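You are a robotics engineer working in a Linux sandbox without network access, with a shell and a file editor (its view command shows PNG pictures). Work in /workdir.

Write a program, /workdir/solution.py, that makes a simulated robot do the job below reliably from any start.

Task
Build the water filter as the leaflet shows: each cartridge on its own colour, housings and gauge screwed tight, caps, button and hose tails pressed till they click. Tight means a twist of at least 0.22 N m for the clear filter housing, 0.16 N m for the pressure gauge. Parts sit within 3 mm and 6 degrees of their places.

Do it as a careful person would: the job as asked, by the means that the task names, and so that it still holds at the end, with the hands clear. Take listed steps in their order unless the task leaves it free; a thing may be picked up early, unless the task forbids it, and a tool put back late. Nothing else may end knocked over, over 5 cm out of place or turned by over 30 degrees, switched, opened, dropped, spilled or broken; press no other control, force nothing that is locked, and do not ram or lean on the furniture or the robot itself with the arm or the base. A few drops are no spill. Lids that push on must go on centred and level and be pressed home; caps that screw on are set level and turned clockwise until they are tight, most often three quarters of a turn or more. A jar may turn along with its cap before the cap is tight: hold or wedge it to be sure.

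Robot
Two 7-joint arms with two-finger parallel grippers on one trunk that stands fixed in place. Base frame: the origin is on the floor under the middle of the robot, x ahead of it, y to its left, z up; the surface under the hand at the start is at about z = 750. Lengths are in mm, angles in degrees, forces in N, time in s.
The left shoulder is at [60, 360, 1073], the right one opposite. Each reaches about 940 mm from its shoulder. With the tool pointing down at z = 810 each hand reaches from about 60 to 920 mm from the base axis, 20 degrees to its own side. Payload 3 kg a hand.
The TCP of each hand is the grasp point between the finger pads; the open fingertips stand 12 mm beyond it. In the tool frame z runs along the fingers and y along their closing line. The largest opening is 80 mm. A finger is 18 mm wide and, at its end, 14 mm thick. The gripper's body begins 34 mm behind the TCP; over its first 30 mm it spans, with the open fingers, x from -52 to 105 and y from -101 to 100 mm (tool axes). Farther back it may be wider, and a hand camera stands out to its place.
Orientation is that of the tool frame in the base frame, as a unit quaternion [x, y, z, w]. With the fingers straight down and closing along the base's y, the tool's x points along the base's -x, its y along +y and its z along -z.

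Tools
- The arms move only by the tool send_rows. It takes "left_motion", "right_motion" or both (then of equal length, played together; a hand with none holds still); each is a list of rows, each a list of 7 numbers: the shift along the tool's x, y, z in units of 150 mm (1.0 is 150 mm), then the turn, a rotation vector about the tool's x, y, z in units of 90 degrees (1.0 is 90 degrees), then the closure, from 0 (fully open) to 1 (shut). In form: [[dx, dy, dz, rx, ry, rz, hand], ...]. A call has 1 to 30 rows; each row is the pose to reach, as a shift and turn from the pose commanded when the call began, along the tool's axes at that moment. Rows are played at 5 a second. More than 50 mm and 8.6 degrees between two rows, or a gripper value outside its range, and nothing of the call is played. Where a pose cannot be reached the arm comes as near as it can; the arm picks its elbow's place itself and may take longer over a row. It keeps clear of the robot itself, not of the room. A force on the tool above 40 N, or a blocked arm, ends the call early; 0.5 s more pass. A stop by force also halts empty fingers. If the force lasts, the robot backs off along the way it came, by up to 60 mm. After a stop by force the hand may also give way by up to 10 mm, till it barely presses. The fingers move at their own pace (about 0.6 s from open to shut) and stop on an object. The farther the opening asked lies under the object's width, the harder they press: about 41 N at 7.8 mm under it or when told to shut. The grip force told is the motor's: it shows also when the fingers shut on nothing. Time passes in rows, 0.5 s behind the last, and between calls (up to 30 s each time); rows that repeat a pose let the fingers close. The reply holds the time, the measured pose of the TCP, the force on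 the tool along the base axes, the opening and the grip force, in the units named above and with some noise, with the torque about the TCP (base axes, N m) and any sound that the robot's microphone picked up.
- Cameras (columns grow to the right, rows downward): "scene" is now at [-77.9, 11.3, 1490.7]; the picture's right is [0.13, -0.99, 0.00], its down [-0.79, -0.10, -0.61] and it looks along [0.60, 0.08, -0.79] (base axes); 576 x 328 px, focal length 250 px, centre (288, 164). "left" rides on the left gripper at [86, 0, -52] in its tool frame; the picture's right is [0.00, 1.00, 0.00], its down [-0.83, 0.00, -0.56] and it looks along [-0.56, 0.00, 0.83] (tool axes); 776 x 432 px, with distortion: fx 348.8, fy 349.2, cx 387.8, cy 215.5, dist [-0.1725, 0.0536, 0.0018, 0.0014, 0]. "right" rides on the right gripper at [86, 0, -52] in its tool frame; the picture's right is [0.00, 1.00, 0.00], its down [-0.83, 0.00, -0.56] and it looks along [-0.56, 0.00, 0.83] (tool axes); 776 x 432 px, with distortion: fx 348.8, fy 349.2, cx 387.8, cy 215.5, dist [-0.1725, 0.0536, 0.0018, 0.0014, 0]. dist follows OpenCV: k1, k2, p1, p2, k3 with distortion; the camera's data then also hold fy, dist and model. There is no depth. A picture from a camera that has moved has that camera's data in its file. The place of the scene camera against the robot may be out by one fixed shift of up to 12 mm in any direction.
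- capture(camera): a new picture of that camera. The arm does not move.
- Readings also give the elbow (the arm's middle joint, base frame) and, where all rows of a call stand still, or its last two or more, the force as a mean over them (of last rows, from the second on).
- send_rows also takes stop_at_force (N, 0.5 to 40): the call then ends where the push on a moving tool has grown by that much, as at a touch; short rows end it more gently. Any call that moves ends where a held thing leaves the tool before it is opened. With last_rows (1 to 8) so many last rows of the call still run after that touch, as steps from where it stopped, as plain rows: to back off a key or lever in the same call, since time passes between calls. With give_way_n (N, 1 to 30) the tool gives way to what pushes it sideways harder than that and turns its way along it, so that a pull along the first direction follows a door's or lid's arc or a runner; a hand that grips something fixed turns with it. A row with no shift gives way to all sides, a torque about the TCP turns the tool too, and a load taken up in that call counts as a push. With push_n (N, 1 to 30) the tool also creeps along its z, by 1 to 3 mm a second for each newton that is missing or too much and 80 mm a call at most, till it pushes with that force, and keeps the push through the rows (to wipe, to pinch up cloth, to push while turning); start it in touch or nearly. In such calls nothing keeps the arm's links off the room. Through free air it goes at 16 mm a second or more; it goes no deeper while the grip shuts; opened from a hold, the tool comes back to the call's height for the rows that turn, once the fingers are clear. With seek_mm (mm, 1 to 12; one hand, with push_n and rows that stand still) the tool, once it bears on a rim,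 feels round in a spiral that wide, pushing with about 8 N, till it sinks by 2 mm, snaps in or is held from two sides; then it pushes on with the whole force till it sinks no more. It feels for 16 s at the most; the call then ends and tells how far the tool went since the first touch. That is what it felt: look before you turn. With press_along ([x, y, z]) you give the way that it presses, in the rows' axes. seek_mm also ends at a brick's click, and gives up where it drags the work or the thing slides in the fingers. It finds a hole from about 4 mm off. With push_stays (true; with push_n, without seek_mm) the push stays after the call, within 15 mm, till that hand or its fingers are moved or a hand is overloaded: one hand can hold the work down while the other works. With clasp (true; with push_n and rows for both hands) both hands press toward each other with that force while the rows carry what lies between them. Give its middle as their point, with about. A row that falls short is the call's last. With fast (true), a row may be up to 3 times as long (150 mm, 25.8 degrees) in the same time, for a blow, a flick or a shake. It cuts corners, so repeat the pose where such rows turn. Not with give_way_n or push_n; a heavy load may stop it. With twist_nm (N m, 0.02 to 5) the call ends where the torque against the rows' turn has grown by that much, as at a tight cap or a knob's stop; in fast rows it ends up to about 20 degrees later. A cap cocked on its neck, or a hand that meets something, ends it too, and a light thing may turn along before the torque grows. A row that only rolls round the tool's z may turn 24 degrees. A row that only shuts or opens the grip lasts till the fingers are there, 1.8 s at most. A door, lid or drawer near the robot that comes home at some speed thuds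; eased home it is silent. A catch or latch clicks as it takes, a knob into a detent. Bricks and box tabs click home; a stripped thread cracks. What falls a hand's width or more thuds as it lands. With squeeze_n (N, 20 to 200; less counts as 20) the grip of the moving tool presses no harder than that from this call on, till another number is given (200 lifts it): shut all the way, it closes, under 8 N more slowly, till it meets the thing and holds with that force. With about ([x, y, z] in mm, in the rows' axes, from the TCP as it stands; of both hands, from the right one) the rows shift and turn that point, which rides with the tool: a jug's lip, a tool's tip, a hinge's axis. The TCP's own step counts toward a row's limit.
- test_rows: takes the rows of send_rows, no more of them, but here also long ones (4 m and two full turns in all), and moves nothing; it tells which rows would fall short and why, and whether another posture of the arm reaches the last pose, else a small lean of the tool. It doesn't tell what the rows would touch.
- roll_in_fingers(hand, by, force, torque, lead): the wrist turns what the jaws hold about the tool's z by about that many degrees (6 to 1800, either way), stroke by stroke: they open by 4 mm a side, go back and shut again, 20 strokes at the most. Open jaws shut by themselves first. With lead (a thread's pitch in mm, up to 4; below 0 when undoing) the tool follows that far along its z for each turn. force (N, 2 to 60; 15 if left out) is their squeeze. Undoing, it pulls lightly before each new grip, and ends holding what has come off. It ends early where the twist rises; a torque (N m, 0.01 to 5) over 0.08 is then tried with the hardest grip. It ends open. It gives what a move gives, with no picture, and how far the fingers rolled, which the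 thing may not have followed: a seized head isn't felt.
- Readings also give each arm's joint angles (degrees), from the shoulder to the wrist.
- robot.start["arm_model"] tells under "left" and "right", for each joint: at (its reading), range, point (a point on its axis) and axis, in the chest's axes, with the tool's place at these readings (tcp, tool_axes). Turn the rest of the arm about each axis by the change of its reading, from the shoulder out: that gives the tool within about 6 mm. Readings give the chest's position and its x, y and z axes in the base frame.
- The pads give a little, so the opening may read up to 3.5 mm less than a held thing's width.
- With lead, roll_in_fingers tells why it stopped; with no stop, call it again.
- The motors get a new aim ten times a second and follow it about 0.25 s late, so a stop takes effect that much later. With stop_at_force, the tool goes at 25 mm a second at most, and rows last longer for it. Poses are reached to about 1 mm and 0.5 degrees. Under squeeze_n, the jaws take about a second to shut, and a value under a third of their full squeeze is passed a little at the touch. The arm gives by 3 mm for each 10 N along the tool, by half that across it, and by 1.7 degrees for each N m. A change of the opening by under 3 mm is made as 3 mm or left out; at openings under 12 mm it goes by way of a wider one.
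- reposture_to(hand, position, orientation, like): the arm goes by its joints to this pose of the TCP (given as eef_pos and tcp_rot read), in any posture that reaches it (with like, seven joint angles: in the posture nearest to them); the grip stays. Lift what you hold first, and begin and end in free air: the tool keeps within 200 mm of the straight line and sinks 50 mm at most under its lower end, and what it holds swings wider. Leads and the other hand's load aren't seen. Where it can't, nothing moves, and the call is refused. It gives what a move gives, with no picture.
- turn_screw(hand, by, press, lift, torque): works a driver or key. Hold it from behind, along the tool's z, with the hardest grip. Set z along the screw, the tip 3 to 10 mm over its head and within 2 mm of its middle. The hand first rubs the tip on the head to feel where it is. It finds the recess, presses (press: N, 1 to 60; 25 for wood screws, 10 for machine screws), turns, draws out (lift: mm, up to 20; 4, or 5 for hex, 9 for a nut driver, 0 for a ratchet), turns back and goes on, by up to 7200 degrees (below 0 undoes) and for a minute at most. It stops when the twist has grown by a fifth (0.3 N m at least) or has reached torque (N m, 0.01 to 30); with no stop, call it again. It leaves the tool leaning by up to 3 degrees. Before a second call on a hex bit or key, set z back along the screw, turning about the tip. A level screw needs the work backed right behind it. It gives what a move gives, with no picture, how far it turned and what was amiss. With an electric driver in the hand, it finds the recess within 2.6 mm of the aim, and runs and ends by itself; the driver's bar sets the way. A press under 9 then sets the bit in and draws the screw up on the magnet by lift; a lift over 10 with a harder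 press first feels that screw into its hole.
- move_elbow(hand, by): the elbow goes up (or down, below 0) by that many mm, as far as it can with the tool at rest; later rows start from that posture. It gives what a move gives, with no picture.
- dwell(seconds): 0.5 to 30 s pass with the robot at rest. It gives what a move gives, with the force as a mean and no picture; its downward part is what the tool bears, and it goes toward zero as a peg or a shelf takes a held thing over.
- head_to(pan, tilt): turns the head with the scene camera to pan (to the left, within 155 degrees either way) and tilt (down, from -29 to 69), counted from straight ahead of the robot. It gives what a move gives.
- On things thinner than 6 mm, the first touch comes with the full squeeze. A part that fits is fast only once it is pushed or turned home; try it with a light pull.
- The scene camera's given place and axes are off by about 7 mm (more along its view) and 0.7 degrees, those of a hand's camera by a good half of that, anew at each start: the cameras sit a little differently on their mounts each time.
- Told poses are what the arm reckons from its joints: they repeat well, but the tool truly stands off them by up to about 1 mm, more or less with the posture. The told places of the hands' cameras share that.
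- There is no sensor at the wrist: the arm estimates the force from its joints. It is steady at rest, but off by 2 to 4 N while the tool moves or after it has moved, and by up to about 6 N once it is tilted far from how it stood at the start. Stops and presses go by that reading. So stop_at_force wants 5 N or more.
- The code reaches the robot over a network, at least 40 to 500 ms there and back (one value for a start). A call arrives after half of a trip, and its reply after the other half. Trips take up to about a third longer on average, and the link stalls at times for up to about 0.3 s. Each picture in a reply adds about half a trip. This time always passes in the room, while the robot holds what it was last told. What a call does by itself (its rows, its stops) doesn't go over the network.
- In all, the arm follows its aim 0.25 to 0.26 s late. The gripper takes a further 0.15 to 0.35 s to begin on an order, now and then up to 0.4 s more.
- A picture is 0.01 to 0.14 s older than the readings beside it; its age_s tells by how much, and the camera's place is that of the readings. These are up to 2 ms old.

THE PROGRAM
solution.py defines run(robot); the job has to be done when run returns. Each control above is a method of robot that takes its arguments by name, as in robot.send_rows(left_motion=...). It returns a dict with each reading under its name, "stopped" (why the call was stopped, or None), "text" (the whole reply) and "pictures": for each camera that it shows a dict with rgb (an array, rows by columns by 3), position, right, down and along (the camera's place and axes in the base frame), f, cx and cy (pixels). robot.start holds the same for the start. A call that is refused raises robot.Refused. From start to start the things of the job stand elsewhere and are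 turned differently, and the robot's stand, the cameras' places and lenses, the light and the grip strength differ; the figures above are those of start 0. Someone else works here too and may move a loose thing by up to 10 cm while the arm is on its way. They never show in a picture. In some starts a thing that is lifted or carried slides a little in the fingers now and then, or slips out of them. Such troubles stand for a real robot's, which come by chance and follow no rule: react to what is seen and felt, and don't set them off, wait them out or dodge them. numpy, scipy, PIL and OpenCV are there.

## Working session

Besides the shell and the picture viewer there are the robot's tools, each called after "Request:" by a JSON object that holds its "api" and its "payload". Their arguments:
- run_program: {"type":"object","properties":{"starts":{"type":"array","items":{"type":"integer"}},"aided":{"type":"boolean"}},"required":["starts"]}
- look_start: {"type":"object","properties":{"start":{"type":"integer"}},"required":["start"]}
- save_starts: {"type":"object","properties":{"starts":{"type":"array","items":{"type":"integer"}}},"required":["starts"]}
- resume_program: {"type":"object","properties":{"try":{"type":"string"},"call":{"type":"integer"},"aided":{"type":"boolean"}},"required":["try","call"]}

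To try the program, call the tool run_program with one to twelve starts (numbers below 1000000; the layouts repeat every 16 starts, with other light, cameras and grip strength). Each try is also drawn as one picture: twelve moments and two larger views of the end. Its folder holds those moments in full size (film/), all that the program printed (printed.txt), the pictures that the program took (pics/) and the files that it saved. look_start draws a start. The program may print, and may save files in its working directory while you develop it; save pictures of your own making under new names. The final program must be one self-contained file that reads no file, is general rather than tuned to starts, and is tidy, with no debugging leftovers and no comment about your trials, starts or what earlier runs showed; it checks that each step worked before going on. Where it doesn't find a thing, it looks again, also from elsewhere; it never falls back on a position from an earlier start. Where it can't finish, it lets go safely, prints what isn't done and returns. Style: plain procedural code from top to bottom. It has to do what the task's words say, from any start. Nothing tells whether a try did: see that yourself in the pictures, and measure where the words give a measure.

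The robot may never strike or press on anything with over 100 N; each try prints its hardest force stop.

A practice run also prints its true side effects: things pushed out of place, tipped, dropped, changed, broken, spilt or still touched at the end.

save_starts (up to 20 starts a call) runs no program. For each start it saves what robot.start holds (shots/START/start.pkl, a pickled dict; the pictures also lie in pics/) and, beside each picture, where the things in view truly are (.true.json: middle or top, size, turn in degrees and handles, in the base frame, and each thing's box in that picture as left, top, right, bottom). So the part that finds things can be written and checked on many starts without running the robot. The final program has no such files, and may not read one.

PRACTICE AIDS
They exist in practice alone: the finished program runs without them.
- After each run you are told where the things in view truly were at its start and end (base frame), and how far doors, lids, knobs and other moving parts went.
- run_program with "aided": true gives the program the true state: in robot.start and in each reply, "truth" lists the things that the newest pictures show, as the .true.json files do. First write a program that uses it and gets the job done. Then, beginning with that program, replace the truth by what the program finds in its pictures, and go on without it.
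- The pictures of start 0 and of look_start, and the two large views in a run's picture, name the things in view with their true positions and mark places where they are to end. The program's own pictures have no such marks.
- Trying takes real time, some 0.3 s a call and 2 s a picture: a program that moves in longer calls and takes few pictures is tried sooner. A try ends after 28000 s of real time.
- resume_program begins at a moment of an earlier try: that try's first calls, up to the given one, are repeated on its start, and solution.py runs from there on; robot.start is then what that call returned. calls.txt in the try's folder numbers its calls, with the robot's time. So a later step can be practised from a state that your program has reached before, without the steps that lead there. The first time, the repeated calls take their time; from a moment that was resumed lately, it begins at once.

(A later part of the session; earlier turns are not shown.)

```bash
cd /workdir && cat src/f_fit.py src/g_find.py
```

```text
# ---------------------------------------------------------------- fitting shapes to pictures

# Bounds of log(red / green), log(green / blue) and log(brightness), with the mat as the measure of the light.
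TINTS = {
    "blue": (-1.3, -0.2, -1.1, -0.28, -1.5, 1.2), "green": (-1.5, -0.25, 0.2, 1.5, -1.5, 1.2),
    "red": (0.7, 2.0, -0.2, 0.45, -1.5, 1.2), "orange": (0.38, 0.9, 0.45, 1.8, -1.2, 1.2),
    "yellow": (0.0, 0.37, 0.58, 2.6, -1.0, 1.2), "brass": (0.0, 0.47, 0.58, 2.4, -1.3, 1.2),
    "white": (-0.06, 0.18, -0.12, 0.22, -0.05, 1.5), "black": (-0.1, 0.25, -0.2, 0.25, -3.0, -0.55),
    "steel": (-0.15, 0.2, -0.15, 0.3, -0.7, 1.2), "mat": (-0.22, 0.0, -0.2, 0.08, -0.9, 0.45),
    "clear": (-0.32, -0.15, -0.22, 0.0, -0.6, 0.5), "olive": (-0.14, 0.03, 0.03, 0.2, -0.5, 0.5),
    "pale": (-0.13, 0.18, -0.13, 0.22, 0.05, 1.5), "wood": (0.1, 0.6, 0.15, 0.7, -1.0, 1.0), "hole": (-2, 2, -2, 3, -3.0, -0.6),
}
SOFTNESS = np.array([0.1, 0.12, 0.3])


def tints_at(view, px):
    rgb = sample(view["smooth"], px) * S["gain"].get(view["hand"], 1.0) + 6
    return np.log(np.stack([rgb[..., 0] / rgb[..., 1], rgb[..., 1] / rgb[..., 2], rgb.mean(-1) / 96], -1))


def likeness(tints, bounds):
    bounds = np.asarray(bounds)
    return np.clip((np.minimum(tints - bounds[..., ::2], bounds[..., 1::2] - tints) / SOFTNESS).min(-1) + 0.5, 0, 1)


def balance(views, spot):
    """Set each camera's gains so that the mat round this spot gets its usual colour."""
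    points = spot + np.stack(np.meshgrid(np.arange(-120, 60, 6), np.arange(-300, 330, 6), 0), -1).reshape(-1, 3)
    for hand in {view["hand"] for view in views}:
        rgb = np.concatenate([sample(view["smooth"], project(view, points))[in_picture(view, project(view, points))]
                              for view in views if view["hand"] == hand]) + 1
        grey = np.abs(np.log(rgb[:, 0] / rgb[:, 2]) + 0.2) < 0.35
        S["gain"][hand] = np.array([80, 90, 100]) / np.median(rgb[grey] if grey.any() else rgb, 0)


def screens(view, things):
    """The solids that may hide something from this camera: the things and its own fingers."""
    tubes, boxes = solids(things)
    return tubes, boxes + [("finger", view["tcp"], view["tool_axes"], np.subtract(low, 1.0), np.add(high, 1.0))
                           for low, high in finger_boxes(view["gap"])]


def edge_points(eye, tubes, boxes):
    """Points on the rims and sides of solids, with the edge's direction and the solid's number."""
    points, along, owner = [], [], []
    for n, (_, foot, axis, inner, outer, length) in enumerate(tubes):
        toward, side, _ = frame(axis, eye - foot + 1e-3).T
        for radius in (inner, outer)[inner == 0:]:
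            angle = np.linspace(0, 2 * np.pi, int(10 + radius), endpoint=False)[:, None] + 0.1
            for z in (0, length)[length < 1:]:
                points.append(foot + axis * z + radius * (toward * np.cos(angle) + side * np.sin(angle)))
                along.append(side * np.cos(angle) - toward * np.sin(angle))
        steps, lean = np.arange(2, length - 1, 2.5 + length / 25)[:, None], min(outer / abs((eye - foot) @ toward), 1)
        for sign in (-1, 1):
            points.append(foot + axis * steps + outer * (toward * lean + side * sign * np.sqrt(1 - lean ** 2)))
            along.append(axis + 0 * steps)
        owner += [n] * (sum(map(len, points)) - len(owner))
    for n, (_, p, rot, low, high) in enumerate(boxes):
        k = int(high[0] == HALF_X)
        steps = np.arange(low[k] + 4, high[k], 9.0)[:, None]
        for across in (low[1 - k], high[1 - k]):
            for z in (low[2], high[2]):
                points.append(p + rot[:, k] * steps + rot[:, 1 - k] * across + rot[:, 2] * z)
                along.append(rot[:, k] + 0 * steps)
        owner += [n - len(boxes)] * (sum(map(len, points)) - len(owner))
    return np.concatenate(points), np.concatenate(along), np.array(owner)


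def outline(view, thing, hiding):
    """The thing's edges that this camera sees: points, outward normals, colours, and which of them are mere shading."""
    tubes, boxes = solids([thing])
    points, along, owner = edge_points(view["eye"], tubes, boxes)
    keep = in_picture(view, project(view, points), 6)
    points, along, owner = points[keep], along[keep], owner[keep]
    tubes, boxes = tubes + hiding[0], hiding[1] + boxes
    owner = owner % (len(tubes) + len(boxes))
    colours = np.array([solid[0] for solid in tubes + boxes] + ["none"])
    far, normal = np.linalg.norm(points - view["eye"], axis=1), unit(np.cross(along, points - view["eye"]))
    aside = normal * (far / view["focal"][0])[:, None]
    met, depth = cast(view["eye"], np.concatenate([points + k * aside for k in (-0.4, 0.4, -2.5, 2.5)]), tubes, boxes)
    met, depth = met.reshape(4, -1), depth.reshape(4, -1)
    flip = met[0] != owner
    met, normal = np.where(flip, met[[1, 0, 3, 2]], met), np.where(flip[:, None], -normal, normal)
    seen, hidden = colours[met], far - np.where(flip, depth[[1, 0]], depth[:2])
    crease = (met == owner).all(0) & (hidden < 1.5).all(0) & (thing["kind"] not in ("base", "ring"))
    keep = (met[0] == owner) & (seen[0] != seen[1]) & (hidden[1] < 3) & (seen[2] == seen[0]) & (seen[3] != "finger") | crease
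    return points[keep], normal[keep], seen[0][keep], (crease | (seen[0] == "steel"))[keep]


def measure(view, points, normal, colours, shading, reach):
    """For each edge point: how far out (mm) the picture has the edge, px per mm there, and how well it shows (0 to 1)."""
    px = project(view, points)
    out = project(view, points + normal) - px
    scale, steps = np.linalg.norm(out, axis=1), np.arange(-reach - 2, reach + 2.1, 0.5)
    line_px = px[:, None] + (out / scale[:, None])[:, None] * steps[:, None]
    like = likeness(tints_at(view, line_px), np.array([TINTS[c] for c in colours])[:, None])
    rgb = sample(view["smooth"], line_px)
    slope = np.linalg.norm(rgb[:, 5:-3] - rgb[:, 3:-5], axis=-1)
    contrast = np.linalg.norm(rgb[:, 6:-2] - rgb[:, 2:-6], axis=-1) / (np.linalg.norm(rgb[:, 4:-4], axis=-1) + 20)
    beyond = np.where(shading[:, None], np.where(colours[:, None] == "steel", 0.7, like[:, 8:]), 1.15 - like[:, 8:])
    worth = np.minimum(contrast, 0.25) * 4 * (0.15 + like[:, :-8]) * beyond / 1.32
    steps, rows = steps[4:-4], np.arange(len(px))
    best = (worth * np.exp(-0.5 * (steps / reach) ** 2) * (slope + 1) ** 0.3).argmax(1)
    best = np.where(np.abs(steps - steps[best, None]) < 1.1, slope, 0).argmax(1)
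    return peak_centre(slope, steps, best) / scale, scale, worth[rows, best]


def others(thing, view):
    """The solids in front of which or behind which the thing may lie in this view."""
    span = lambda one: np.degrees((height_of(one["kind"]) / 2 + (125 if one["kind"] == "base" else 30))
                                  / np.linalg.norm(middle(one) - view["eye"]))
    return screens(view, [other for other in S["things"] if other is not thing and span(other) + span(thing)
                          > angle_between(middle(other) - view["eye"], middle(thing) - view["eye"])])


def displace(thing, pivot, shift, rot):
    thing["p"], thing["rot"] = pivot + shift + rot @ (thing["p"] - pivot), rot @ thing["rot"]


def fit(thing, views, spread, axes=np.eye(3), reaches=(8, 5, 3, 2, 2)):
    """Move the thing so that its edges lie on the pictures' edges. The spread (mm and degrees, in these axes) tells
    how far it may be from where it is thought to be. Notes the share of its outline that was found, and the evidence."""
    hiding, whole = [others(thing, view) for view in views], np.zeros(6)
    both = np.kron(np.eye(2), axes)
    prior = both @ np.diag(np.array(spread, float) ** -2) @ both.T
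    thing.update(score=0.0, evidence=0.0)
    for reach in reaches:
        pivot, rows = middle(thing), [np.zeros((0, 9))]
        for view, screen in zip(views, hiding):
            points, normal, colours, shading = outline(view, thing, screen)
            if len(points):
                out, scale, worth = measure(view, points, normal, colours, shading, reach)
                jac = np.hstack([normal, np.radians(np.cross(points - pivot, normal))])
                rows.append(np.column_stack([jac * scale[:, None], out * scale, worth, shading]))
        rows, step = np.concatenate(rows), np.zeros(6)
        jac, miss, worth, clear = rows[:, :6], rows[:, 6], rows[:, 7], rows[:, 8] == 0
        if clear.sum() < 6:
            return thing
        for width in (1.0, 0.6, 0.4, 0.3):
            weight = worth / (1 + ((miss - jac @ step) / (width * reach)) ** 2) ** 2
            step = np.linalg.solve(jac.T @ (jac * weight[:, None]) + prior, jac.T @ (weight * miss) - prior @ whole)
        displace(thing, pivot, step[:3], from_rotvec(step[3:]))
        whole += step
    found = worth * np.exp(-0.5 * (miss - jac @ step) ** 2)
    thing.update(score=float(found[clear].sum() / (clear.sum() + 4)), evidence=float((found - np.where(clear, 0.3, 0.12)).sum()))
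    return thing


# ---------------------------------------------------------------- finding things

CELL = 3.0
LEVELS = np.array([761.0, 771.0, 783.0, 840.0, 897.0])
# The ways a thing can rest: the tilt of its axis and the number of headings to try.
RESTS = {"base": [(0, 72)], "ring": [(0, 1)], "pin": [(0, 1)], "cap": [(0, 1), (90, 6)], "button": [(0, 1), (90, 6)],
         "tail": [(100, 18), (0, 1)], "gauge": [(0, 1), (57, 12), (90, 12)], "housing": [(90, 60), (0, 1)],
         **{colour: [(0, 1), (90, 36)] for colour in COLOURS}}


def cells(low, high):
    """A grid over the bench between two corners."""
    return np.stack(np.meshgrid(np.arange(low[0], high[0], CELL), np.arange(low[1], high[1], CELL), indexing="ij"), -1)


def at_level(xy, z):
    return np.concatenate([xy, np.full(np.shape(xy)[:-1] + (1,), z)], -1)


def covered(view, level):
    """Where the picture shows the fingers or a known thing, the base's slab aside if it is under this level."""
    mask = np.zeros(view["rgb"].shape[:2], np.uint8)
    tubes, boxes = ([solid for solid in some if solid[0] != "blue" or level < MAT_Z + SLAB] for some in screens(view, S["things"]))
    shapes = [p + np.stack(np.meshgrid(*np.linspace(low, high, 5).T), -1).reshape(-1, 3) @ rot.T
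              for _, p, rot, low, high in boxes]
    for _, foot, axis, _, outer, length in tubes:
        rim = foot + outer * heading(np.arange(0, 360, 30)) @ frame(axis, [0.6, 0.7, 0.1]).T
        shapes.append(np.concatenate([rim, rim + axis * length]))
    for points in shapes:
        px = project(view, points)
        if in_picture(view, px, -60).any():
            cv2.fillConvexPoly(mask, cv2.convexHull(px[in_picture(view, px, -200)].astype(np.int32)), 1)
    return mask


def votes(views, xy, colour, level):
    """For each cell, how well the pictures agree that this colour is there at this height."""
    total, count = np.zeros((2,) + xy.shape[:2], np.float32)
    for view in views:
        px = project(view, at_level(xy, level))
        seen = in_picture(view, px) & (sample(covered(view, level), px) == 0)
        tints = tints_at(view, px[seen])
        total[seen] += likeness(tints, TINTS[colour]) + (likeness(tints, TINTS["olive"]) if colour == "clear" else 0)
        count[seen] += 1
    return total / np.maximum(count, min(len(views), 2))


def resting(kind, xy, tilt, bearing, floor=MAT_Z):
    thing = new_thing(kind, np.zeros(3), turn(UP, bearing) @ turn([0, 1, 0], tilt))
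    thing["p"] += np.r_[xy - middle(thing)[:2], floor + 7 * (kind == "ring") - lowest(thing)]
    return thing


def stencils(thing):
    """The thing's colours as seen from above, each with its level, as kernels: above 0 inside, below 0 round about."""
    lying_housing = thing["kind"] == "housing" and thing["rot"][2, 2] < 0.5
    tubes, boxes = solids([thing], lying_housing)
    half = int((165 if boxes else height_of(thing["kind"]) / 2 + 40) / CELL) * CELL
    grid = cells((-half, -half), (half + 1, half + 1))
    met, far = cast(np.array([0.1, 0.1, 2e4]), at_level(grid, MAT_Z).reshape(-1, 3), tubes, boxes)
    met, top = met.reshape(len(grid), -1), 2e4 - far.reshape(len(grid), -1)
    colours = np.array([solid[0] for solid in tubes + boxes] + ["none"])[met]
    for colour in set(colours.ravel()) - {"none", "steel", "hole"}:
        inside = (colours == colour).astype(np.uint8)
        grown = [cv2.dilate(inside, cv2.getStructuringElement(cv2.MORPH_ELLIPSE, (k, k))) for k in (3, 9)]
        band, z = grown[1] - grown[0], np.median(top[inside > 0]) - (22 if lying_housing else 7)
        if inside.sum() > 4:
            yield colour, LEVELS[np.abs(LEVELS - z).argmin()], inside / inside.sum() - band / band.sum()


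def guesses(views, xy, kind, floor):
    """Spot by spot, the likeliest first: the poses from which to fit a thing of this kind."""
    maps, poses, scores = {}, [], []
    for tilt, number in RESTS[kind]:
        kernels = list(stencils(resting(kind, np.zeros(2), tilt, 0)))
        maps.update({(colour, level): votes(views, xy, colour, level + floor - MAT_Z)
                     for colour, level, _ in kernels if (colour, level) not in maps})
        for bearing in np.arange(number) * 360 / number:
            size = len(kernels[0][2])
            spin = cv2.getRotationMatrix2D((size // 2, size // 2), bearing, 1)
            shares = [cv2.filter2D(maps[colour, level], -1, cv2.warpAffine(kernel, spin, (size, size)))
                      for colour, level, kernel in kernels]
            scores.append((np.mean(shares, 0) + np.min(shares, 0)) / 2)
            poses.append((tilt, bearing))
    scores = np.array(scores)
    best = scores.max(0)
    for _, p, rot, low, high in S["leaflet"]:
        local = (at_level(xy, MAT_Z) - p) @ rot
        best[(local[..., 2] < high[2] + 15) & (local[..., 1] > low[1] + 20) & (local[..., 1] < high[1] - 20)] = -1
    while best.max() > 0.06:
        apart = np.linalg.norm(xy - xy.reshape(-1, 2)[best.argmax()], axis=-1)
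        local, spots, starts = scores[:, apart < 10], xy[apart < 10], []
        for tilt, number in RESTS[kind]:
            own = [k for k, pose in enumerate(poses) if pose[0] == tilt]
            first, ways = int(local[own].max(1).argmax()), 2 if number > 12 else 6
            starts += [resting(kind, spots[local[k].argmax()], *poses[k], floor)
                       for k in {own[(first + number * i // ways) % number] for i in range(ways)} if local[k].max() > 0.4 * local.max()]
        yield starts
        best[apart < 18] = -1


def best_views(thing, views):
    """The nearest pictures that have the thing in them."""
    seen = [view for view in views if in_picture(view, project(view, middle(thing)), 12)
            and np.linalg.norm(view["eye"] - middle(thing)) < 650]
    return sorted(seen, key=lambda view: np.linalg.norm(view["eye"] - middle(thing)))[:4]


def inside(thing, point):
    local = (point - middle(thing)) @ thing["rot"]
    if thing["kind"] == "base":
        return abs(local[0]) < HALF_X and abs(local[1]) < HALF_Y and local[2] < 0
    return np.hypot(*local[:2]) < radius_of(thing["kind"]) and abs(local[2]) < height_of(thing["kind"]) / 2 + 2


def over_base(point):
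    return (np.abs((point - S["base"]["p"]) @ S["base"]["rot"])[:2] < (HALF_X + 10, HALF_Y + 10)).all()


def plausible(thing, floor):
    """Whether a thing could rest like this: not in the air, not in the bench, and not inside another."""
    if floor > MAT_Z:
        if not (over_base(middle(thing)) and TABLE_Z < lowest(thing) < floor + 20):
            return False
    elif not TABLE_Z - 5 < lowest(thing) < MAT_Z + (16 if thing["kind"] == "ring" else 6):
        return False
    return not any(inside(other, middle(thing)) or inside(thing, middle(other)) for other in S["things"] if other["kind"] != "pin")


def find(views, xy, kind, wanted, floor=MAT_Z):
    """Note up to so many more things of this kind that these pictures show over this grid, the clearest first."""
    spread, tried = (10, 10, 3, 1, 1, 5) if kind == "base" else (8, 8, 5, 15, 15, 15), []
    for _, starts in zip(range(3 * wanted + 3), guesses(views, xy, kind, floor) if wanted > 0 else ()):
        tried += [fit(thing, best_views(thing, views), spread, reaches=(9, 7, 5, 3, 2))
                  for thing in starts if len(best_views(thing, views)) > 1]
    S["tried"] = tried  #DEV
    taken = []
    for thing in sorted(tried, key=lambda thing: -thing["evidence"]):
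        if len(taken) < wanted and thing["evidence"] > 3 and thing["score"] > 0.33 and plausible(thing, floor):
            taken.append(thing)
            S["things"].append(thing)
    return taken


def find_leaflet(points):
    """The leaflet on its stand, as the leaning plane on which most of the raised features lie."""
    points, best, dice = points[points[:, 2] > 815], [], np.random.default_rng(0)
    for _ in range(300 * (len(points) > 30)):
        a, b, c = dice.choice(points, 3)
        normal = unit(np.cross(b - a, c - a))
        on = points[np.abs((points - a) @ normal) < 4]
        best = on if len(on) > len(best) and 0.3 < abs(normal[2]) < 0.7 else best
    if len(best) > 25:
        centre = best.mean(0)
        normal = np.linalg.svd(best - centre, full_matrices=False)[2][2]
        axes = frame(normal * np.sign(normal[2]), UP)
        left, right = np.percentile((best - centre) @ axes[:, 1], [2, 98])
        foot, across = (TABLE_Z - centre[2]) / axes[2, 0], (left + right) / 2
        S["leaflet"] = [("leaflet", centre, axes, [foot, across - 250, -5], [foot + 310, across + 250, 8])]
```

```bash
cd /workdir && cat src/h_clear.py src/i_look.py
```

```text
# ---------------------------------------------------------------- keeping clear

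# The hand's body, the box on its back, the camera and the wrist: lower and upper corners in the tool's axes.
HAND_BOXES = [((-24, -102, -60), (24, 102, -34)), ((-32, -102, -100), (32, 102, -60)), ((-52, -14, -82), (-28, 14, -42)),
              ((20, -16, -98), (110, 16, -48)), ((-52, -52, -240), (52, 52, -100))]
FAR = 30.0          # gaps wider than this are all alike
BLOCKED = 100.0     # the cost of a pose for each loose thing that has to be moved out of its way


def filled(low, high, step):
    """Points all through a box."""
    sides = [np.linspace(a, b, int(np.ceil((b - a) / step)) + 1) for a, b in zip(low, high)]
    return np.stack(np.meshgrid(*sides), -1).reshape(-1, 3)


def skin(thing):
    """Points on the thing's outside."""
    tubes, boxes = solids([thing], True)
    points = [p + filled((*low[:2], high[2]), high, 12) @ rot.T for _, p, rot, low, high in boxes]
    for _, foot, axis, _, outer, length in tubes:
        rim = outer * heading(np.linspace(0, 360, int(8 + outer / 2), endpoint=False)) @ frame(axis, [0.6, 0.7, 0.1]).T
        points += [foot + axis * z + rim for z in np.linspace(0, length, int(length / 12) + 2)] + [foot + axis * length + rim / 2]
    return np.concatenate(points)


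def obstacles(ignore=()):
    """Points on all that stands about, each lot with its thing if that is a loose part, else with None."""
    follow()
    lots = [(thing if thing["on"] is None and thing["kind"] in END_GRIP else None, skin(thing))
            for thing in S["things"] if not any(thing is other for other in ignore)]
    lots += [(None, p + filled((*low[:2], high[2]), high, 14) @ rot.T) for _, p, rot, low, high in S["leaflet"]]
    return lots + [(None, points) for points in S["fixtures"]]


def load_boxes(hand):
    """A box round what the hand holds, in the tool's axes."""
    if not held(hand):
        return []
    points = skin(new_thing(held(hand)["kind"], *held(hand)["local"]))
    return [(points.min(0), points.max(0))]


def gaps(points, boxes, p, rot):
    """For each pose of the tool, the gap between its boxes and the points."""
    low, high = np.array(boxes, float).transpose(1, 0, 2)
    points = points[((points > p.min(0) - 300) & (points < p.max(0) + 300)).all(1)]
    local = (points - p[:, None]) @ rot
    pose, point = np.nonzero(((local > low.min(0) - FAR) & (local < high.max(0) + FAR)).all(-1))
    near, gap = local[pose, point][:, None], np.full(len(p), FAR)
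    np.minimum.at(gap, pose, np.linalg.norm(np.maximum(np.maximum(low - near, near - high), 0), axis=-1).min(1))
    return gap


def underside(boxes, rot):
    """For each attitude of the tool, the height of its boxes' lowest corner over the TCP."""
    return (np.array(boxes, float) * rot[:, None, None, 2]).min(2).sum(-1).min(-1)


def rate(hand, p, rot, boxes, lots, approach=60.0):
    """The cost of each pose, reached along the fingers (infinite if it can't be), and the loose thing in its way."""
    q, awkward = postures(hand, np.concatenate([p, p - approach * rot[:, :, 2]]), np.concatenate([rot, rot]))
    wrist, cost = forward(hand, q[:len(p)])[2][:, 5], awkward.reshape(2, -1).max(0)
    cost[(p[:, 2] + underside(HAND_BOXES, rot) < MAT_Z + 4) | (wrist[:, 2] < MAT_Z + 80)] = np.inf
    swept, blocker = [(np.subtract(low, (0, 0, approach)), high) for low, high in boxes + HAND_BOXES], [None] * len(p)
    for thing, points in lots:
        gap = np.minimum(gaps(points, swept, p, rot), np.linalg.norm(points[::3] - wrist[:, None], axis=2).min(1) - 75)
        cost += np.where(gap < 3, BLOCKED if thing else np.inf, (np.maximum(20 - gap, 0) / 5) ** 2)
        blocker = [thing if close else before for close, before in zip(gap < 3, blocker)]
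    return cost, blocker


def way_across(hand, p, rot):
    """Poses from the hand's own to this one, as the joints would go."""
    ends = reading(hand, "joint angles"), postures(hand, p, rot)[0][0]
    places, attitudes, _, _ = forward(hand, np.linspace(*ends, 21))
    if np.linalg.norm(places[-1] - p) > 5 or angle_of(attitudes[-1] @ rot.T) > 1.5:
        raise Trouble(f"the {hand} hand does not reach {p.round()}")
    longest = max(np.linalg.norm(np.diff(places, axis=0), axis=1).max() / 40,
                  angle_of(attitudes[1:] @ attitudes[:-1].transpose(0, 2, 1)).max() / 7)
    places, attitudes, _, _ = forward(hand, np.linspace(*ends, int(20 * longest) + 2))
    (places[0], attitudes[0]), places[-1], attitudes[-1] = aimed_pose(hand), p, rot
    return places, attitudes


def travel(hand, p, rot):
    """Go to a pose: up as far as is needed to be clear of all things, across, and down."""
    start, (places, attitudes) = aimed_pose(hand), way_across(hand, p, rot)
    boxes = HAND_BOXES + finger_boxes(max(S["gap"][hand], reading(hand, "opening"))) + load_boxes(hand)
    points = np.concatenate([np.zeros((1, 3))] + [points for _, points in obstacles([held(hand)])])
    level = MAT_Z + 20 - underside(boxes, attitudes)
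    while True:
        places[:, 2] = np.maximum(places[:, 2], level)
        if gaps(points, boxes, places, attitudes).min() > 18:
            break
        level = places[:, 2].min() + 15
    across = list(zip(places, attitudes))
    stopped = send(hand, line(start, across[0]) + across + across[-1:] + line(across[-1], (p, rot)) + [(p, rot)])
    if stopped and np.linalg.norm(reading(hand, "force")) > 10:
        raise Trouble(f"the {hand} hand met something on its way")
    if stopped or not arrived(hand, p, rot):
        high = max(places[:, 2].min(), 980 - underside(boxes, attitudes).min())
        here = aimed_pose(hand)
        move(hand, np.r_[here[0][:2], max(high, here[0][2])], here[1])
        go_by_joints(hand, np.r_[p[:2], high], rot)
        move(hand, p, rot)
        if not arrived(hand, p, rot):
            raise Trouble(f"the {hand} hand does not get to {p.round()}")


def park(hand):
    """Take the hand out of the way of the other arm, and give its own arm an easy posture."""
    p = np.array([300, 520 * SIDE[hand], 1120])
    if not arrived(hand, p, DOWN):
        travel(hand, p, DOWN)
        if np.abs(reading(hand, "joint angles") - postures(hand, p, DOWN)[0][0]).max() > 15:
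            go_by_joints(hand, p, DOWN)


# ---------------------------------------------------------------- looking

WANTED = {"base": 1, "ring": 3, "cap": 3, "orange": 1, "black": 1, "housing": 3, "white": 1,
          "button": 1, "gauge": 1, "tail": 2, "pin": 3}
# The views over the bench, for the left hand and mirrored for the right: spot looked at, yaw, lean and distance.
OVERVIEW = [(640, 130, 30, 10, 400), (680, 430, 10, 12, 400), (420, 490, 0, 24, 390), (400, 250, 80, 12, 380),
            (500, 110, -20, 20, 360), (450, 40, -60, 0, 400), (540, 360, -100, 24, 370), (350, 540, -50, 20, 380)]
BENCH = cells((235, -620), (1000, 720))
YAWS = np.arange(0, 360, 15)
SHINY = ("tail", "gauge")       # these mirror what is round them, so less of their outline shows


def look(hand):
    follow()
    return make_view(call("capture", camera=hand)["pictures"][hand], hand)


def viewpoint(hand, spot, yaw, lean, far):
    """The tool's pose from which its camera has this spot in the middle of the picture."""
    rot, (place, axes) = tool_down(yaw, lean), S["mount"][hand]
    return spot - rot @ (place + axes[:, 2] * far), rot


def overview(shift=0.0):
    views = []
    for hand in HANDS:
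        park(OTHER[hand])
        S["gap"][hand], side = 80.0, SIDE[hand]
        for x, y, yaw, lean, far in OVERVIEW:
            pose = viewpoint(hand, np.array([x, y * side, MAT_Z]), (yaw + shift) * side, lean, far)
            if postures(hand, *pose)[1][0] < np.inf:
                travel(hand, *pose)
                views.append(look(hand))
    return views


def refit(thing, views, spread, axes=np.eye(3), starts=(), least=0.32, reaches=(8, 5, 3, 2, 2)):
    """Fit a known thing anew, also from other starting poses. If the pictures don't bear it out, it stays as it was."""
    before, tries = (thing["p"], thing["rot"]), []
    for p, rot in (before, *starts):
        thing.update(p=p, rot=rot)
        tries.append(dict(fit(thing, views, spread, axes, reaches)))
    thing.update(max(tries, key=lambda one: one["evidence"] - 2 * (one is not tries[0])))
    note_fit(thing, before, tries)  #DEV
    if thing["score"] < least * (0.55 if thing["kind"] in SHINY else 1):
        thing["p"], thing["rot"] = before
        return False
    return True


def settle(part, views):
    """A part that seems to stand nearly upright on the table, the mat or a puck stands exactly so."""
    floor = min((TABLE_Z, MAT_Z, PUCK_Z)[:2 + (part["kind"] == "ring")], key=lambda z: abs(z - part["p"][2]))
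    if part["kind"] in END_GRIP and tilt_of(part) < 9:
        displace(part, middle(part), np.zeros(3), swing(part["rot"][:, 2], UP))
        if abs(part["p"][2] - floor) < 3.6:
            part["p"] = np.r_[part["p"][:2], floor]
        fit(part, views, (3, 3, 0.1, 0.05, 0.05, 0.05), reaches=(4, 2, 2))


def take_stock(views, xy):
    """Check the loose things over this grid against the pictures, drop those that are gone, and find what is missing."""
    assembly = [thing for thing in S["things"] if thing["on"] == "base"]
    for thing in list(S["things"]):
        own, place = best_views(thing, views), middle(thing)[:2]
        if thing["on"] is None and len(own) > 1 and (place > xy[0, 0]).all() and (place < xy[-1, -1]).all():
            if refit(thing, own, (3, 3, 2, 1, 1, 2) if thing["kind"] == "base" else (3, 3, 2, 8, 8, 8), least=0.3):
                settle(thing, own)
            elif thing["kind"] != "pin":
                forget(thing)
    if not things_of("base"):
        S["things"] = [thing for thing in S["things"] if thing["on"] != "base"]
        find(views, xy, "base", 1)
        S["things"] += assembly
        if not things_of("base"):
            return
    S["base"] = things_of("base")[0]
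    follow()
    for kind, number in WANTED.items():
        for thing in find(views, xy, kind, number - len(things_of(kind))):
            settle(thing, best_views(thing, views))
    for kind in S["lost"] - {"base"}:
        if len(things_of(kind)) < WANTED[kind] and kind == S["step"][0] and not seat_taken():
            find_on_seat(views)
        find(views, cells(S["base"]["p"][:2] - 160, S["base"]["p"][:2] + 160), kind, WANTED[kind] - len(things_of(kind)), MAT_Z + SLAB)
    note_stock()  #DEV


def cell_of(points):
    """The indices of the bench's cells under these points."""
    cell = np.clip(np.round((points[..., :2] - BENCH[0, 0]) / CELL).astype(int), 0, np.subtract(BENCH.shape[:2], 1))
    return cell[..., 0], cell[..., 1]


def map_bench(views):
    """Note how much bare mat or table is round each cell, the pucks under the rings, and the large things at the back."""
    bare = [(votes(views, BENCH, colour, z) > 0.7).astype(np.uint8) for colour, z in (("mat", MAT_Z), ("wood", TABLE_Z))]
    mat, wood = (cv2.distanceTransform(np.pad(cell, 1), cv2.DIST_L2, 5)[1:-1, 1:-1] * CELL for cell in bare)
    pieces, sizes = cv2.connectedComponentsWithStats(cv2.dilate((mat > CELL).astype(np.uint8), np.ones((9, 9))))[1:3]
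    corners = cv2.boxPoints(cv2.minAreaRect(cv2.findNonZero(((pieces == 1 + sizes[1:, 4].argmax()) & (mat > CELL)).astype(np.uint8))))
    board = cv2.dilate(cv2.fillConvexPoly(np.zeros_like(bare[0]), corners.round().astype(np.int32), 1), np.ones((7, 7)))
    S["room"], S["floor"] = np.where(board, mat, wood - 25), np.where(board, MAT_Z, TABLE_Z)
    large = cv2.morphologyEx(1 - bare[1], cv2.MORPH_OPEN, np.ones((31, 31))) > 0
    clutter = at_level(BENCH, TABLE_Z + 150)[::5, ::5][(large & (BENCH[..., 0] > BENCH[board > 0][:, 0].max() + 70))[::5, ::5]]
    for _, p, rot, low, high in S["leaflet"]:
        across = (clutter - p) @ rot[:, 1]
        clutter = clutter[(across < low[1] - 60) | (across > high[1] + 60)]
        under = p + filled((low[0] + 40, low[1], 0), (low[0] + 40, high[1], 0), 3) @ rot.T
        across = (under[wood[cell_of(under)] == 0] - p) @ rot[:, 1]
        if len(across) > 100:
            low[1], high[1] = across.min() - 5, across.max() + 5
    S["fixtures"] = [np.concatenate([clutter, clutter - 70 * UP, np.zeros((1, 3))])]
    S["fixtures"] += [np.r_[ring["p"][:2], MAT_Z + 7] + 28 * heading(YAWS) for ring in things_of("ring") if ring["p"][2] > MAT_Z + 6]


def first_survey():
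    views = overview()
    find_leaflet(calibrate(views))
    for attempt in range(3):
        if find(views, BENCH, "base", 1):
            balance(views, things_of("base")[0]["p"] * (1, 0, 1) + (-40, 50, 0))
            take_stock(views, BENCH)
            map_bench(views)
            return
        balance(views, np.array([500, 50, MAT_Z]))
        views += overview(25 * (attempt + 1))
    raise Trouble("the base is not to be seen")


def look_round(spot):
    """Take stock of all that is near a spot, from three sides."""
    spot, lots, options = np.r_[spot[:2], MAT_Z], obstacles(), []
    for hand in HANDS:
        p, rot = (np.array(column) for column in zip(*(viewpoint(hand, spot, yaw, 16, 340) for yaw in YAWS)))
        cost = np.minimum(rate(hand, p, rot, finger_boxes(80), lots)[0], BLOCKED)
        for first in range(len(YAWS)):
            for apart in (3, 5):
                three = (first + apart * np.arange(3)) % len(YAWS)
                options.append((cost[three].sum() - apart + 3 * (hand != S["busy"]), hand, three[cost[three] < BLOCKED], p, rot))
    _, hand, chosen, p, rot = min(options, key=lambda option: option[0])
    park(OTHER[hand])
    S["gap"][hand], views = 80.0, []
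    for k in chosen:
        travel(hand, p[k], rot[k])
        views.append(look(hand))
    take_stock(views, cells(spot[:2] - 210, spot[:2] + 210))
```

```bash
cd /workdir && cat src/j_take.py
```

```text
# ---------------------------------------------------------------- taking parts and setting them down

# Grips from a part's end and from its side: the width between the pads, and the TCP's distance from its foot.
END_GRIP = {"button": (18.7, 18.5), "tail": (9.8, 32), "gauge": (37.1, 26), "ring": (5.3, 14.2), "cap": (24.7, 18),
            "housing": (37, 152), **{colour: (32.4, 92) for colour in COLOURS}}
SIDE_GRIP = {"tail": (17.1, (8,)), "housing": (53, (80, 95, 65, 110, 50, 35)), **{colour: (31.6, (45, 58, 32, 20)) for colour in COLOURS}}
RING_WALL = 25.3
HOVER = 60.0
MOST_LEAN = (-28.0, 45.0)       # with the hand low over the bench: the camera downward, and upward


def grasps(part):
    """The ways to take a part. From the "end" it can be mounted, from the "side" handed over, else only moved."""
    kind, foot, axis, tilt = part["kind"], part["p"], part["rot"][:, 2], tilt_of(part)
    bearing, (width, height), ways = np.degrees(np.arctan2(axis[1], axis[0])), END_GRIP[kind], []
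    if kind == "ring":
        for rot in (swing(UP, axis) @ tool_down(yaw) for yaw in YAWS):
            ways += [("end", 0, width, foot + axis * height + side * (RING_WALL - 1.3) * rot[:, 1], rot) for side in (-1, 1)]
    elif tilt < 9:
        ways = [("end", 0, width, foot + axis * height, swing(UP, axis) @ tool_down(yaw)) for yaw in YAWS]
    elif tilt > 50 and kind in SIDE_GRIP:
        across, heights = SIDE_GRIP[kind]
        for askew in (0, -14, 14, -28, 28) if kind == "tail" else (0,):
            for flip in (0, 180):
                rot = tool_down(bearing + askew + flip)
                ways += [("other" if flip or askew else "side", (askew / 8) ** 2 + n, across, foot + axis * s, rot) for n, s in enumerate(heights)]
                ways += [("other", (askew / 8) ** 2 + 5, width, foot + axis * 29, rot)] * (kind == "tail")
    else:
        for flip, lean in ((180, max(-tilt, MOST_LEAN[0])), (0, min(tilt, MOST_LEAN[1]))):
            for askew in (0, -18, 18):
                for share in (1, 0.6, 0.2):
                    rot = tool_down(bearing + flip + askew, lean * share)
                    ways.append(("other", (askew / 8) ** 2 + max(tilt - abs(lean) * share, 0) / 6, width,
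                                 foot + axis * (height - 8.5) - rot[:, 2] * 8.5, rot))
    floor = max(lowest(part), (S["base"]["p"][2] + SLAB + 0.5) * (over_base(middle(part)) and middle(part)[2] > MAT_Z + SLAB and lowest(part) > MAT_Z + 20))
    for use, cost, width, p, rot in ways:
        gap = 14.0 if kind == "ring" else width + 15
        tips = p + filled((-9, -gap / 2 - 14, 12), (9, gap / 2 + 14, 12), 9) @ rot.T
        too_low = max(floor + (1.6 if kind == "ring" else 2.5) - tips[:, 2].min(), 0)
        cost += 3 * max((S["floor"][cell_of(tips)] + 1 - tips[:, 2] - too_low).max(), 0)
        cost += 25 * sum(np.linalg.norm(p - plan["p"]) < 14 and angle_of(rot @ plan["rot"].T) < 25 for plan in S["failed"])
        yield dict(part=part, use=use, cost=cost, p=p + UP * too_low, rot=rot, width=width, gap=gap)


def best_grasp(part, afterwards):
    """The cheapest way to take a part, given the cost of what must follow for each hand and kind of grip."""
    every, lots, plans = list(grasps(part)), obstacles([part]), []
    for width, gap in {(way["width"], way["gap"]) for way in every}:
        ways = [way for way in every if way["width"] == width]
        p, rot = (np.array([way[key] for way in ways]) for key in ("p", "rot"))
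        for hand in HANDS:
            cost, blocker = rate(hand, p, rot, finger_boxes(gap) + finger_boxes(width), lots)
            cost += 1.0 * (hand != S["busy"]) + angle_of(rot @ DOWN.T) / 120 + np.maximum(-SIDE[hand] * p[:, 1], 0) / 60
            plans += [dict(way, hand=hand, blocker=thing, cost=way["cost"] + more + afterwards.get((hand, way["use"]), 0))
                      for way, more, thing in zip(ways, cost, blocker)]
    return min(plans, key=lambda plan: plan["cost"])


def confirm(part, view):
    """Find a loose part anew in a close picture. A lying cartridge may also be the other way round."""
    flip = turn(np.cross(part["rot"][:, 2], UP + 0.01), 180)
    starts = [(part["p"] + part["rot"][:, 2] * 99, flip @ part["rot"])] * (part["kind"] in COLOURS and tilt_of(part) > 50)
    if not refit(part, [view], (4, 4, 1, 6, 6, 6), starts=starts, reaches=(12, 8, 5, 3, 2)):
        raise Trouble(f"the {part['kind']} is not where it was")
    settle(part, [view])


def check_hold(hand, view, spread):
    """See how the part sits in the fingers. The spread is along and about the tool's axes."""
    part, rot = held(hand), view["tool_axes"]
    ways = (-UP, rot[:, 2])[:1 + (rot[2, 2] > -0.7)]
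    slid = [(part["p"] + way * far, part["rot"]) for way in ways for far in (3.5, 7, 12) if spread[2] > 1.2]
    seen = refit(part, [view], spread, rot, slid, least=0.22)
    attach(part, hand)
    return seen


def seize(hand, part, width, slack=0.0):
    """Shut the fingers on a part, which comes to lie midway between the pads."""
    opening = grip(hand, 0, 20 if part["kind"] == "ring" else 200)
    if not width - 2.5 < opening < width + 2.5 + slack:
        grip(hand, width + 12)
        raise Trouble(f"the fingers did not get the {part['kind']}")
    attach(part, hand)
    foot, axes = part["local"]
    axis, along = unit(axes[:, 2] * (1, opening > width + 2.5, 1)), foot @ axes[:, 2]
    aside = np.copysign(RING_WALL - 1.5, foot[1]) * (part["kind"] == "ring")
    part.update(local=((foot - axes[:, 2] * along) * (1, 0, 1) + axis * along + (0, aside, 0), swing(axes[:, 2], axis) @ axes), width=width)


def pick(plan):
    """Look at a part from just above it and take it. Tells whether it still lay so that the plan held."""
    hand, part = plan["hand"], plan["part"]
    park(OTHER[hand])
    S["gap"][hand], S["spot"] = plan["gap"], middle(part)
    S["failed"].append(plan)
    travel(hand, plan["p"] - plan["rot"][:, 2] * HOVER, plan["rot"])
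    confirm(part, look(hand))
    apart = lambda way: np.linalg.norm(way["p"] - plan["p"]) + angle_of(way["rot"] @ plan["rot"].T)
    way = min((way for way in grasps(part) if (way["use"], way["width"]) == (plan["use"], plan["width"])), key=apart, default=None)
    if way is None or apart(way) > 14:
        S["failed"].pop()
        return False
    if feel_to(hand, way["p"], way["rot"]) > 4 and tool_pose(hand)[0][2] > MAT_Z + 15.5:
        raise Trouble(f"the fingers do not get down beside the {part['kind']}")
    if part["kind"] == "ring":
        move(hand, way["p"], way["rot"])
    seize(hand, part, way["width"], 8 * (way["use"] == "other"))
    check_hold(hand, look(hand), (0.8, 0.4, 1.0, 0.3, 0.5 if way["use"] == "end" else 3, 0.3))
    p, rot = aimed_pose(hand)
    if not pull_free(hand, line((p, rot), (p + UP * 20, rot), 5)):
        let_go(hand)
        raise Trouble(f"the {part['kind']} does not come free")
    S["failed"].pop()
    S["spot"] = None
    return True


def meeting(giver):
    """Where the giver holds its part upright, low over the bench, for the other hand to take it from above."""
    part, taker = held(giver), OTHER[giver]
    (foot, axes), lots, base = part["local"], obstacles([part]), S["base"]["p"]
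    p, rot, cost = [], [], []
    for ahead in (0.3, 0.7):
        level = frame([ahead, -SIDE[giver], 0], -UP)
        for x in (420, base[0] - 110, base[0] - 50):
            for y in (0, 90 * SIDE[giver]):
                for z in (920, 960, 1000, 1050, 1100):
                    p.append((x, y, z))
                    rot.append(swing(level @ axes[:, 2], UP) @ level)
                    cost.append((z - 920) / 25 + abs(x - base[0] + 110) / 30)
    p, rot = np.array(p), np.array(rot)
    cost += rate(giver, p, rot, finger_boxes(80) + load_boxes(giver), lots, 110)[0]
    top, down = p + rot @ foot + UP * END_GRIP[part["kind"]][1], np.array([frame(-UP, one[:, 2]) for one in rot])
    cost += rate(taker, top, down, [], lots)[0]
    if cost.min() >= BLOCKED:
        raise Trouble("there is no room to pass a part from hand to hand")
    return p[cost.argmin()], rot[cost.argmin()]


def hand_over(giver):
    """Stand a part that is held from its side upright, and take it by its end with the other hand."""
    part, taker = held(giver), OTHER[giver]
    (width, height), wide = END_GRIP[part["kind"]], reading(giver, "opening") + 16
    travel(giver, *meeting(giver))
    check_hold(giver, look(giver), (2, 0.4, 1.3, 0.3, 3, 0.3))
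    end = lambda: (part["p"] + part["rot"][:, 2] * height, frame(-part["rot"][:, 2], tool_pose(giver)[1][:, 2]))
    S["gap"][taker] = width + 16
    travel(taker, end()[0] + UP * HOVER, end()[1])
    if not refit(part, [look(taker)], (2.5, 2.5, 1, 1.5, 1.5, 1.5), least=0.25):
        raise Trouble(f"the {part['kind']} is not seen in the other hand")
    attach(part, giver)
    if feel_to(taker, *end()) > 3:
        raise Trouble(f"the fingers do not get down beside the {part['kind']}")
    follow()
    seize(taker, part, width, 1.0)
    grip(giver, wide)
    back_off(giver, 110)
    check_hold(taker, look(taker), (1.0, 0.4, 1.0, 0.3, 1.5, 0.3))
    park(giver)
    return taker


def let_go(hand):
    """Take the load off the hand, open it and draw it back. Out of a ring it leans away, so as not to wedge."""
    part, load = held(hand), max(-reading(hand, "force") @ tool_pose(hand)[1][:, 2], 0)
    follow()
    part["on"], ring = None, part["kind"] == "ring"
    wide, here, zero = reading(hand, "opening") + (4 if ring else 12), (0, 0, -0.42 * load), np.zeros(3)
    send_rows(hand, [(here, zero, 0), (here, zero, wide)])
    for lean in (6, 14) if ring else (0,):
        p, rot = aimed_pose(hand)
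        leaned = turn(np.cross(UP, p - middle(part)), lean) @ rot
        out = p + 13 * (rot - leaned)[:, 2] + UP
        if pull_free(hand, line((p, rot), (out, leaned)) + line((out, leaned), (out - 25 * leaned[:, 2], leaned), 5)):
            return back_off(hand, HOVER - 26)
    raise Trouble(f"the fingers do not come away from the {part['kind']}")


def within_reach(hand, spots):
    """Whether the hand works with ease at these spots on the bench."""
    return np.abs(np.hypot(spots[:, 0] - 60, spots[:, 1] - 360 * SIDE[hand]) - 510) < 230


def set_down(hand, for_both=False):
    """Put the held part on a free spot: as upright as can be, or lying if it is held from the side."""
    part = held(hand)
    kind, (foot, axes), lots = part["kind"], part["local"], obstacles([part])
    slant, half = np.degrees(np.arctan2(-axes[0, 2], -axes[2, 2])), height_of(kind) / 2
    lying = kind in SIDE_GRIP and abs(slant) > 60
    rot = np.array([tool_down(yaw, 0 if lying else np.clip(-slant, *MOST_LEAN)) for yaw in YAWS])
    rot = rot[(rot @ axes)[:, 0, 2] > -0.3] if lying else rot[::2]
    under = lowest(new_thing(kind, rot[0] @ foot, rot[0] @ axes))
    boxes = finger_boxes(reading(hand, "opening") + 15) + load_boxes(hand) + [((-125, -102, -98), (125, 102, -48))] * lying
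    spots = np.dstack([BENCH, S["floor"]])[::5, ::5][S["room"][::5, ::5] > radius_of(kind) + 10]
    free = cKDTree(np.concatenate([points for _, points in lots])[:, :2]).query(spots[:, :2])[0] - radius_of(kind)
    merit = np.minimum(free, 110) - 0.12 * np.linalg.norm(spots - tool_pose(hand)[0], axis=1)
    merit -= 200 * for_both * ~within_reach(OTHER[hand], spots)
    merit[(free < 15) | ~within_reach(hand, spots)] = -np.inf
    plans = []
    while len(plans) < 6 and merit.max() > -np.inf:
        spot = spots[merit.argmax()]
        p = spot - (rot @ (foot + axes[:, 2] * half)) * (1, 1, 0) + UP * (0.7 - under)
        ends = cell_of(spot + np.multiply.outer((-half, half), rot @ axes[:, 2]))
        flat = ((S["floor"][ends] == spot[2]) & (S["room"][ends] > 15)).all(0)
        cost = np.where(flat, angle_of(rot @ tool_pose(hand)[1].T) / 120, np.inf)
        if cost.min() < np.inf:
            cost += rate(hand, p, rot, boxes, lots)[0]
        if cost.min() < BLOCKED:
            plans.append((cost.min() - merit.max() / 8, p[cost.argmin()], rot[cost.argmin()]))
        merit[np.linalg.norm(spots - spot, axis=1) < 40] = -np.inf
    if not plans:
        raise Trouble(f"there is no room to set the {kind} down")
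    _, p, rot = min(plans, key=lambda plan: plan[0])
    travel(hand, p - rot[:, 2] * 25, rot)
    feel_to(hand, p, rot, step=3)
    let_go(hand)
    if not lying and tilt_of(part) < 45:
        part.update(p=np.r_[middle(part)[:2], p[2] - 0.7 + under], rot=np.eye(3))
```

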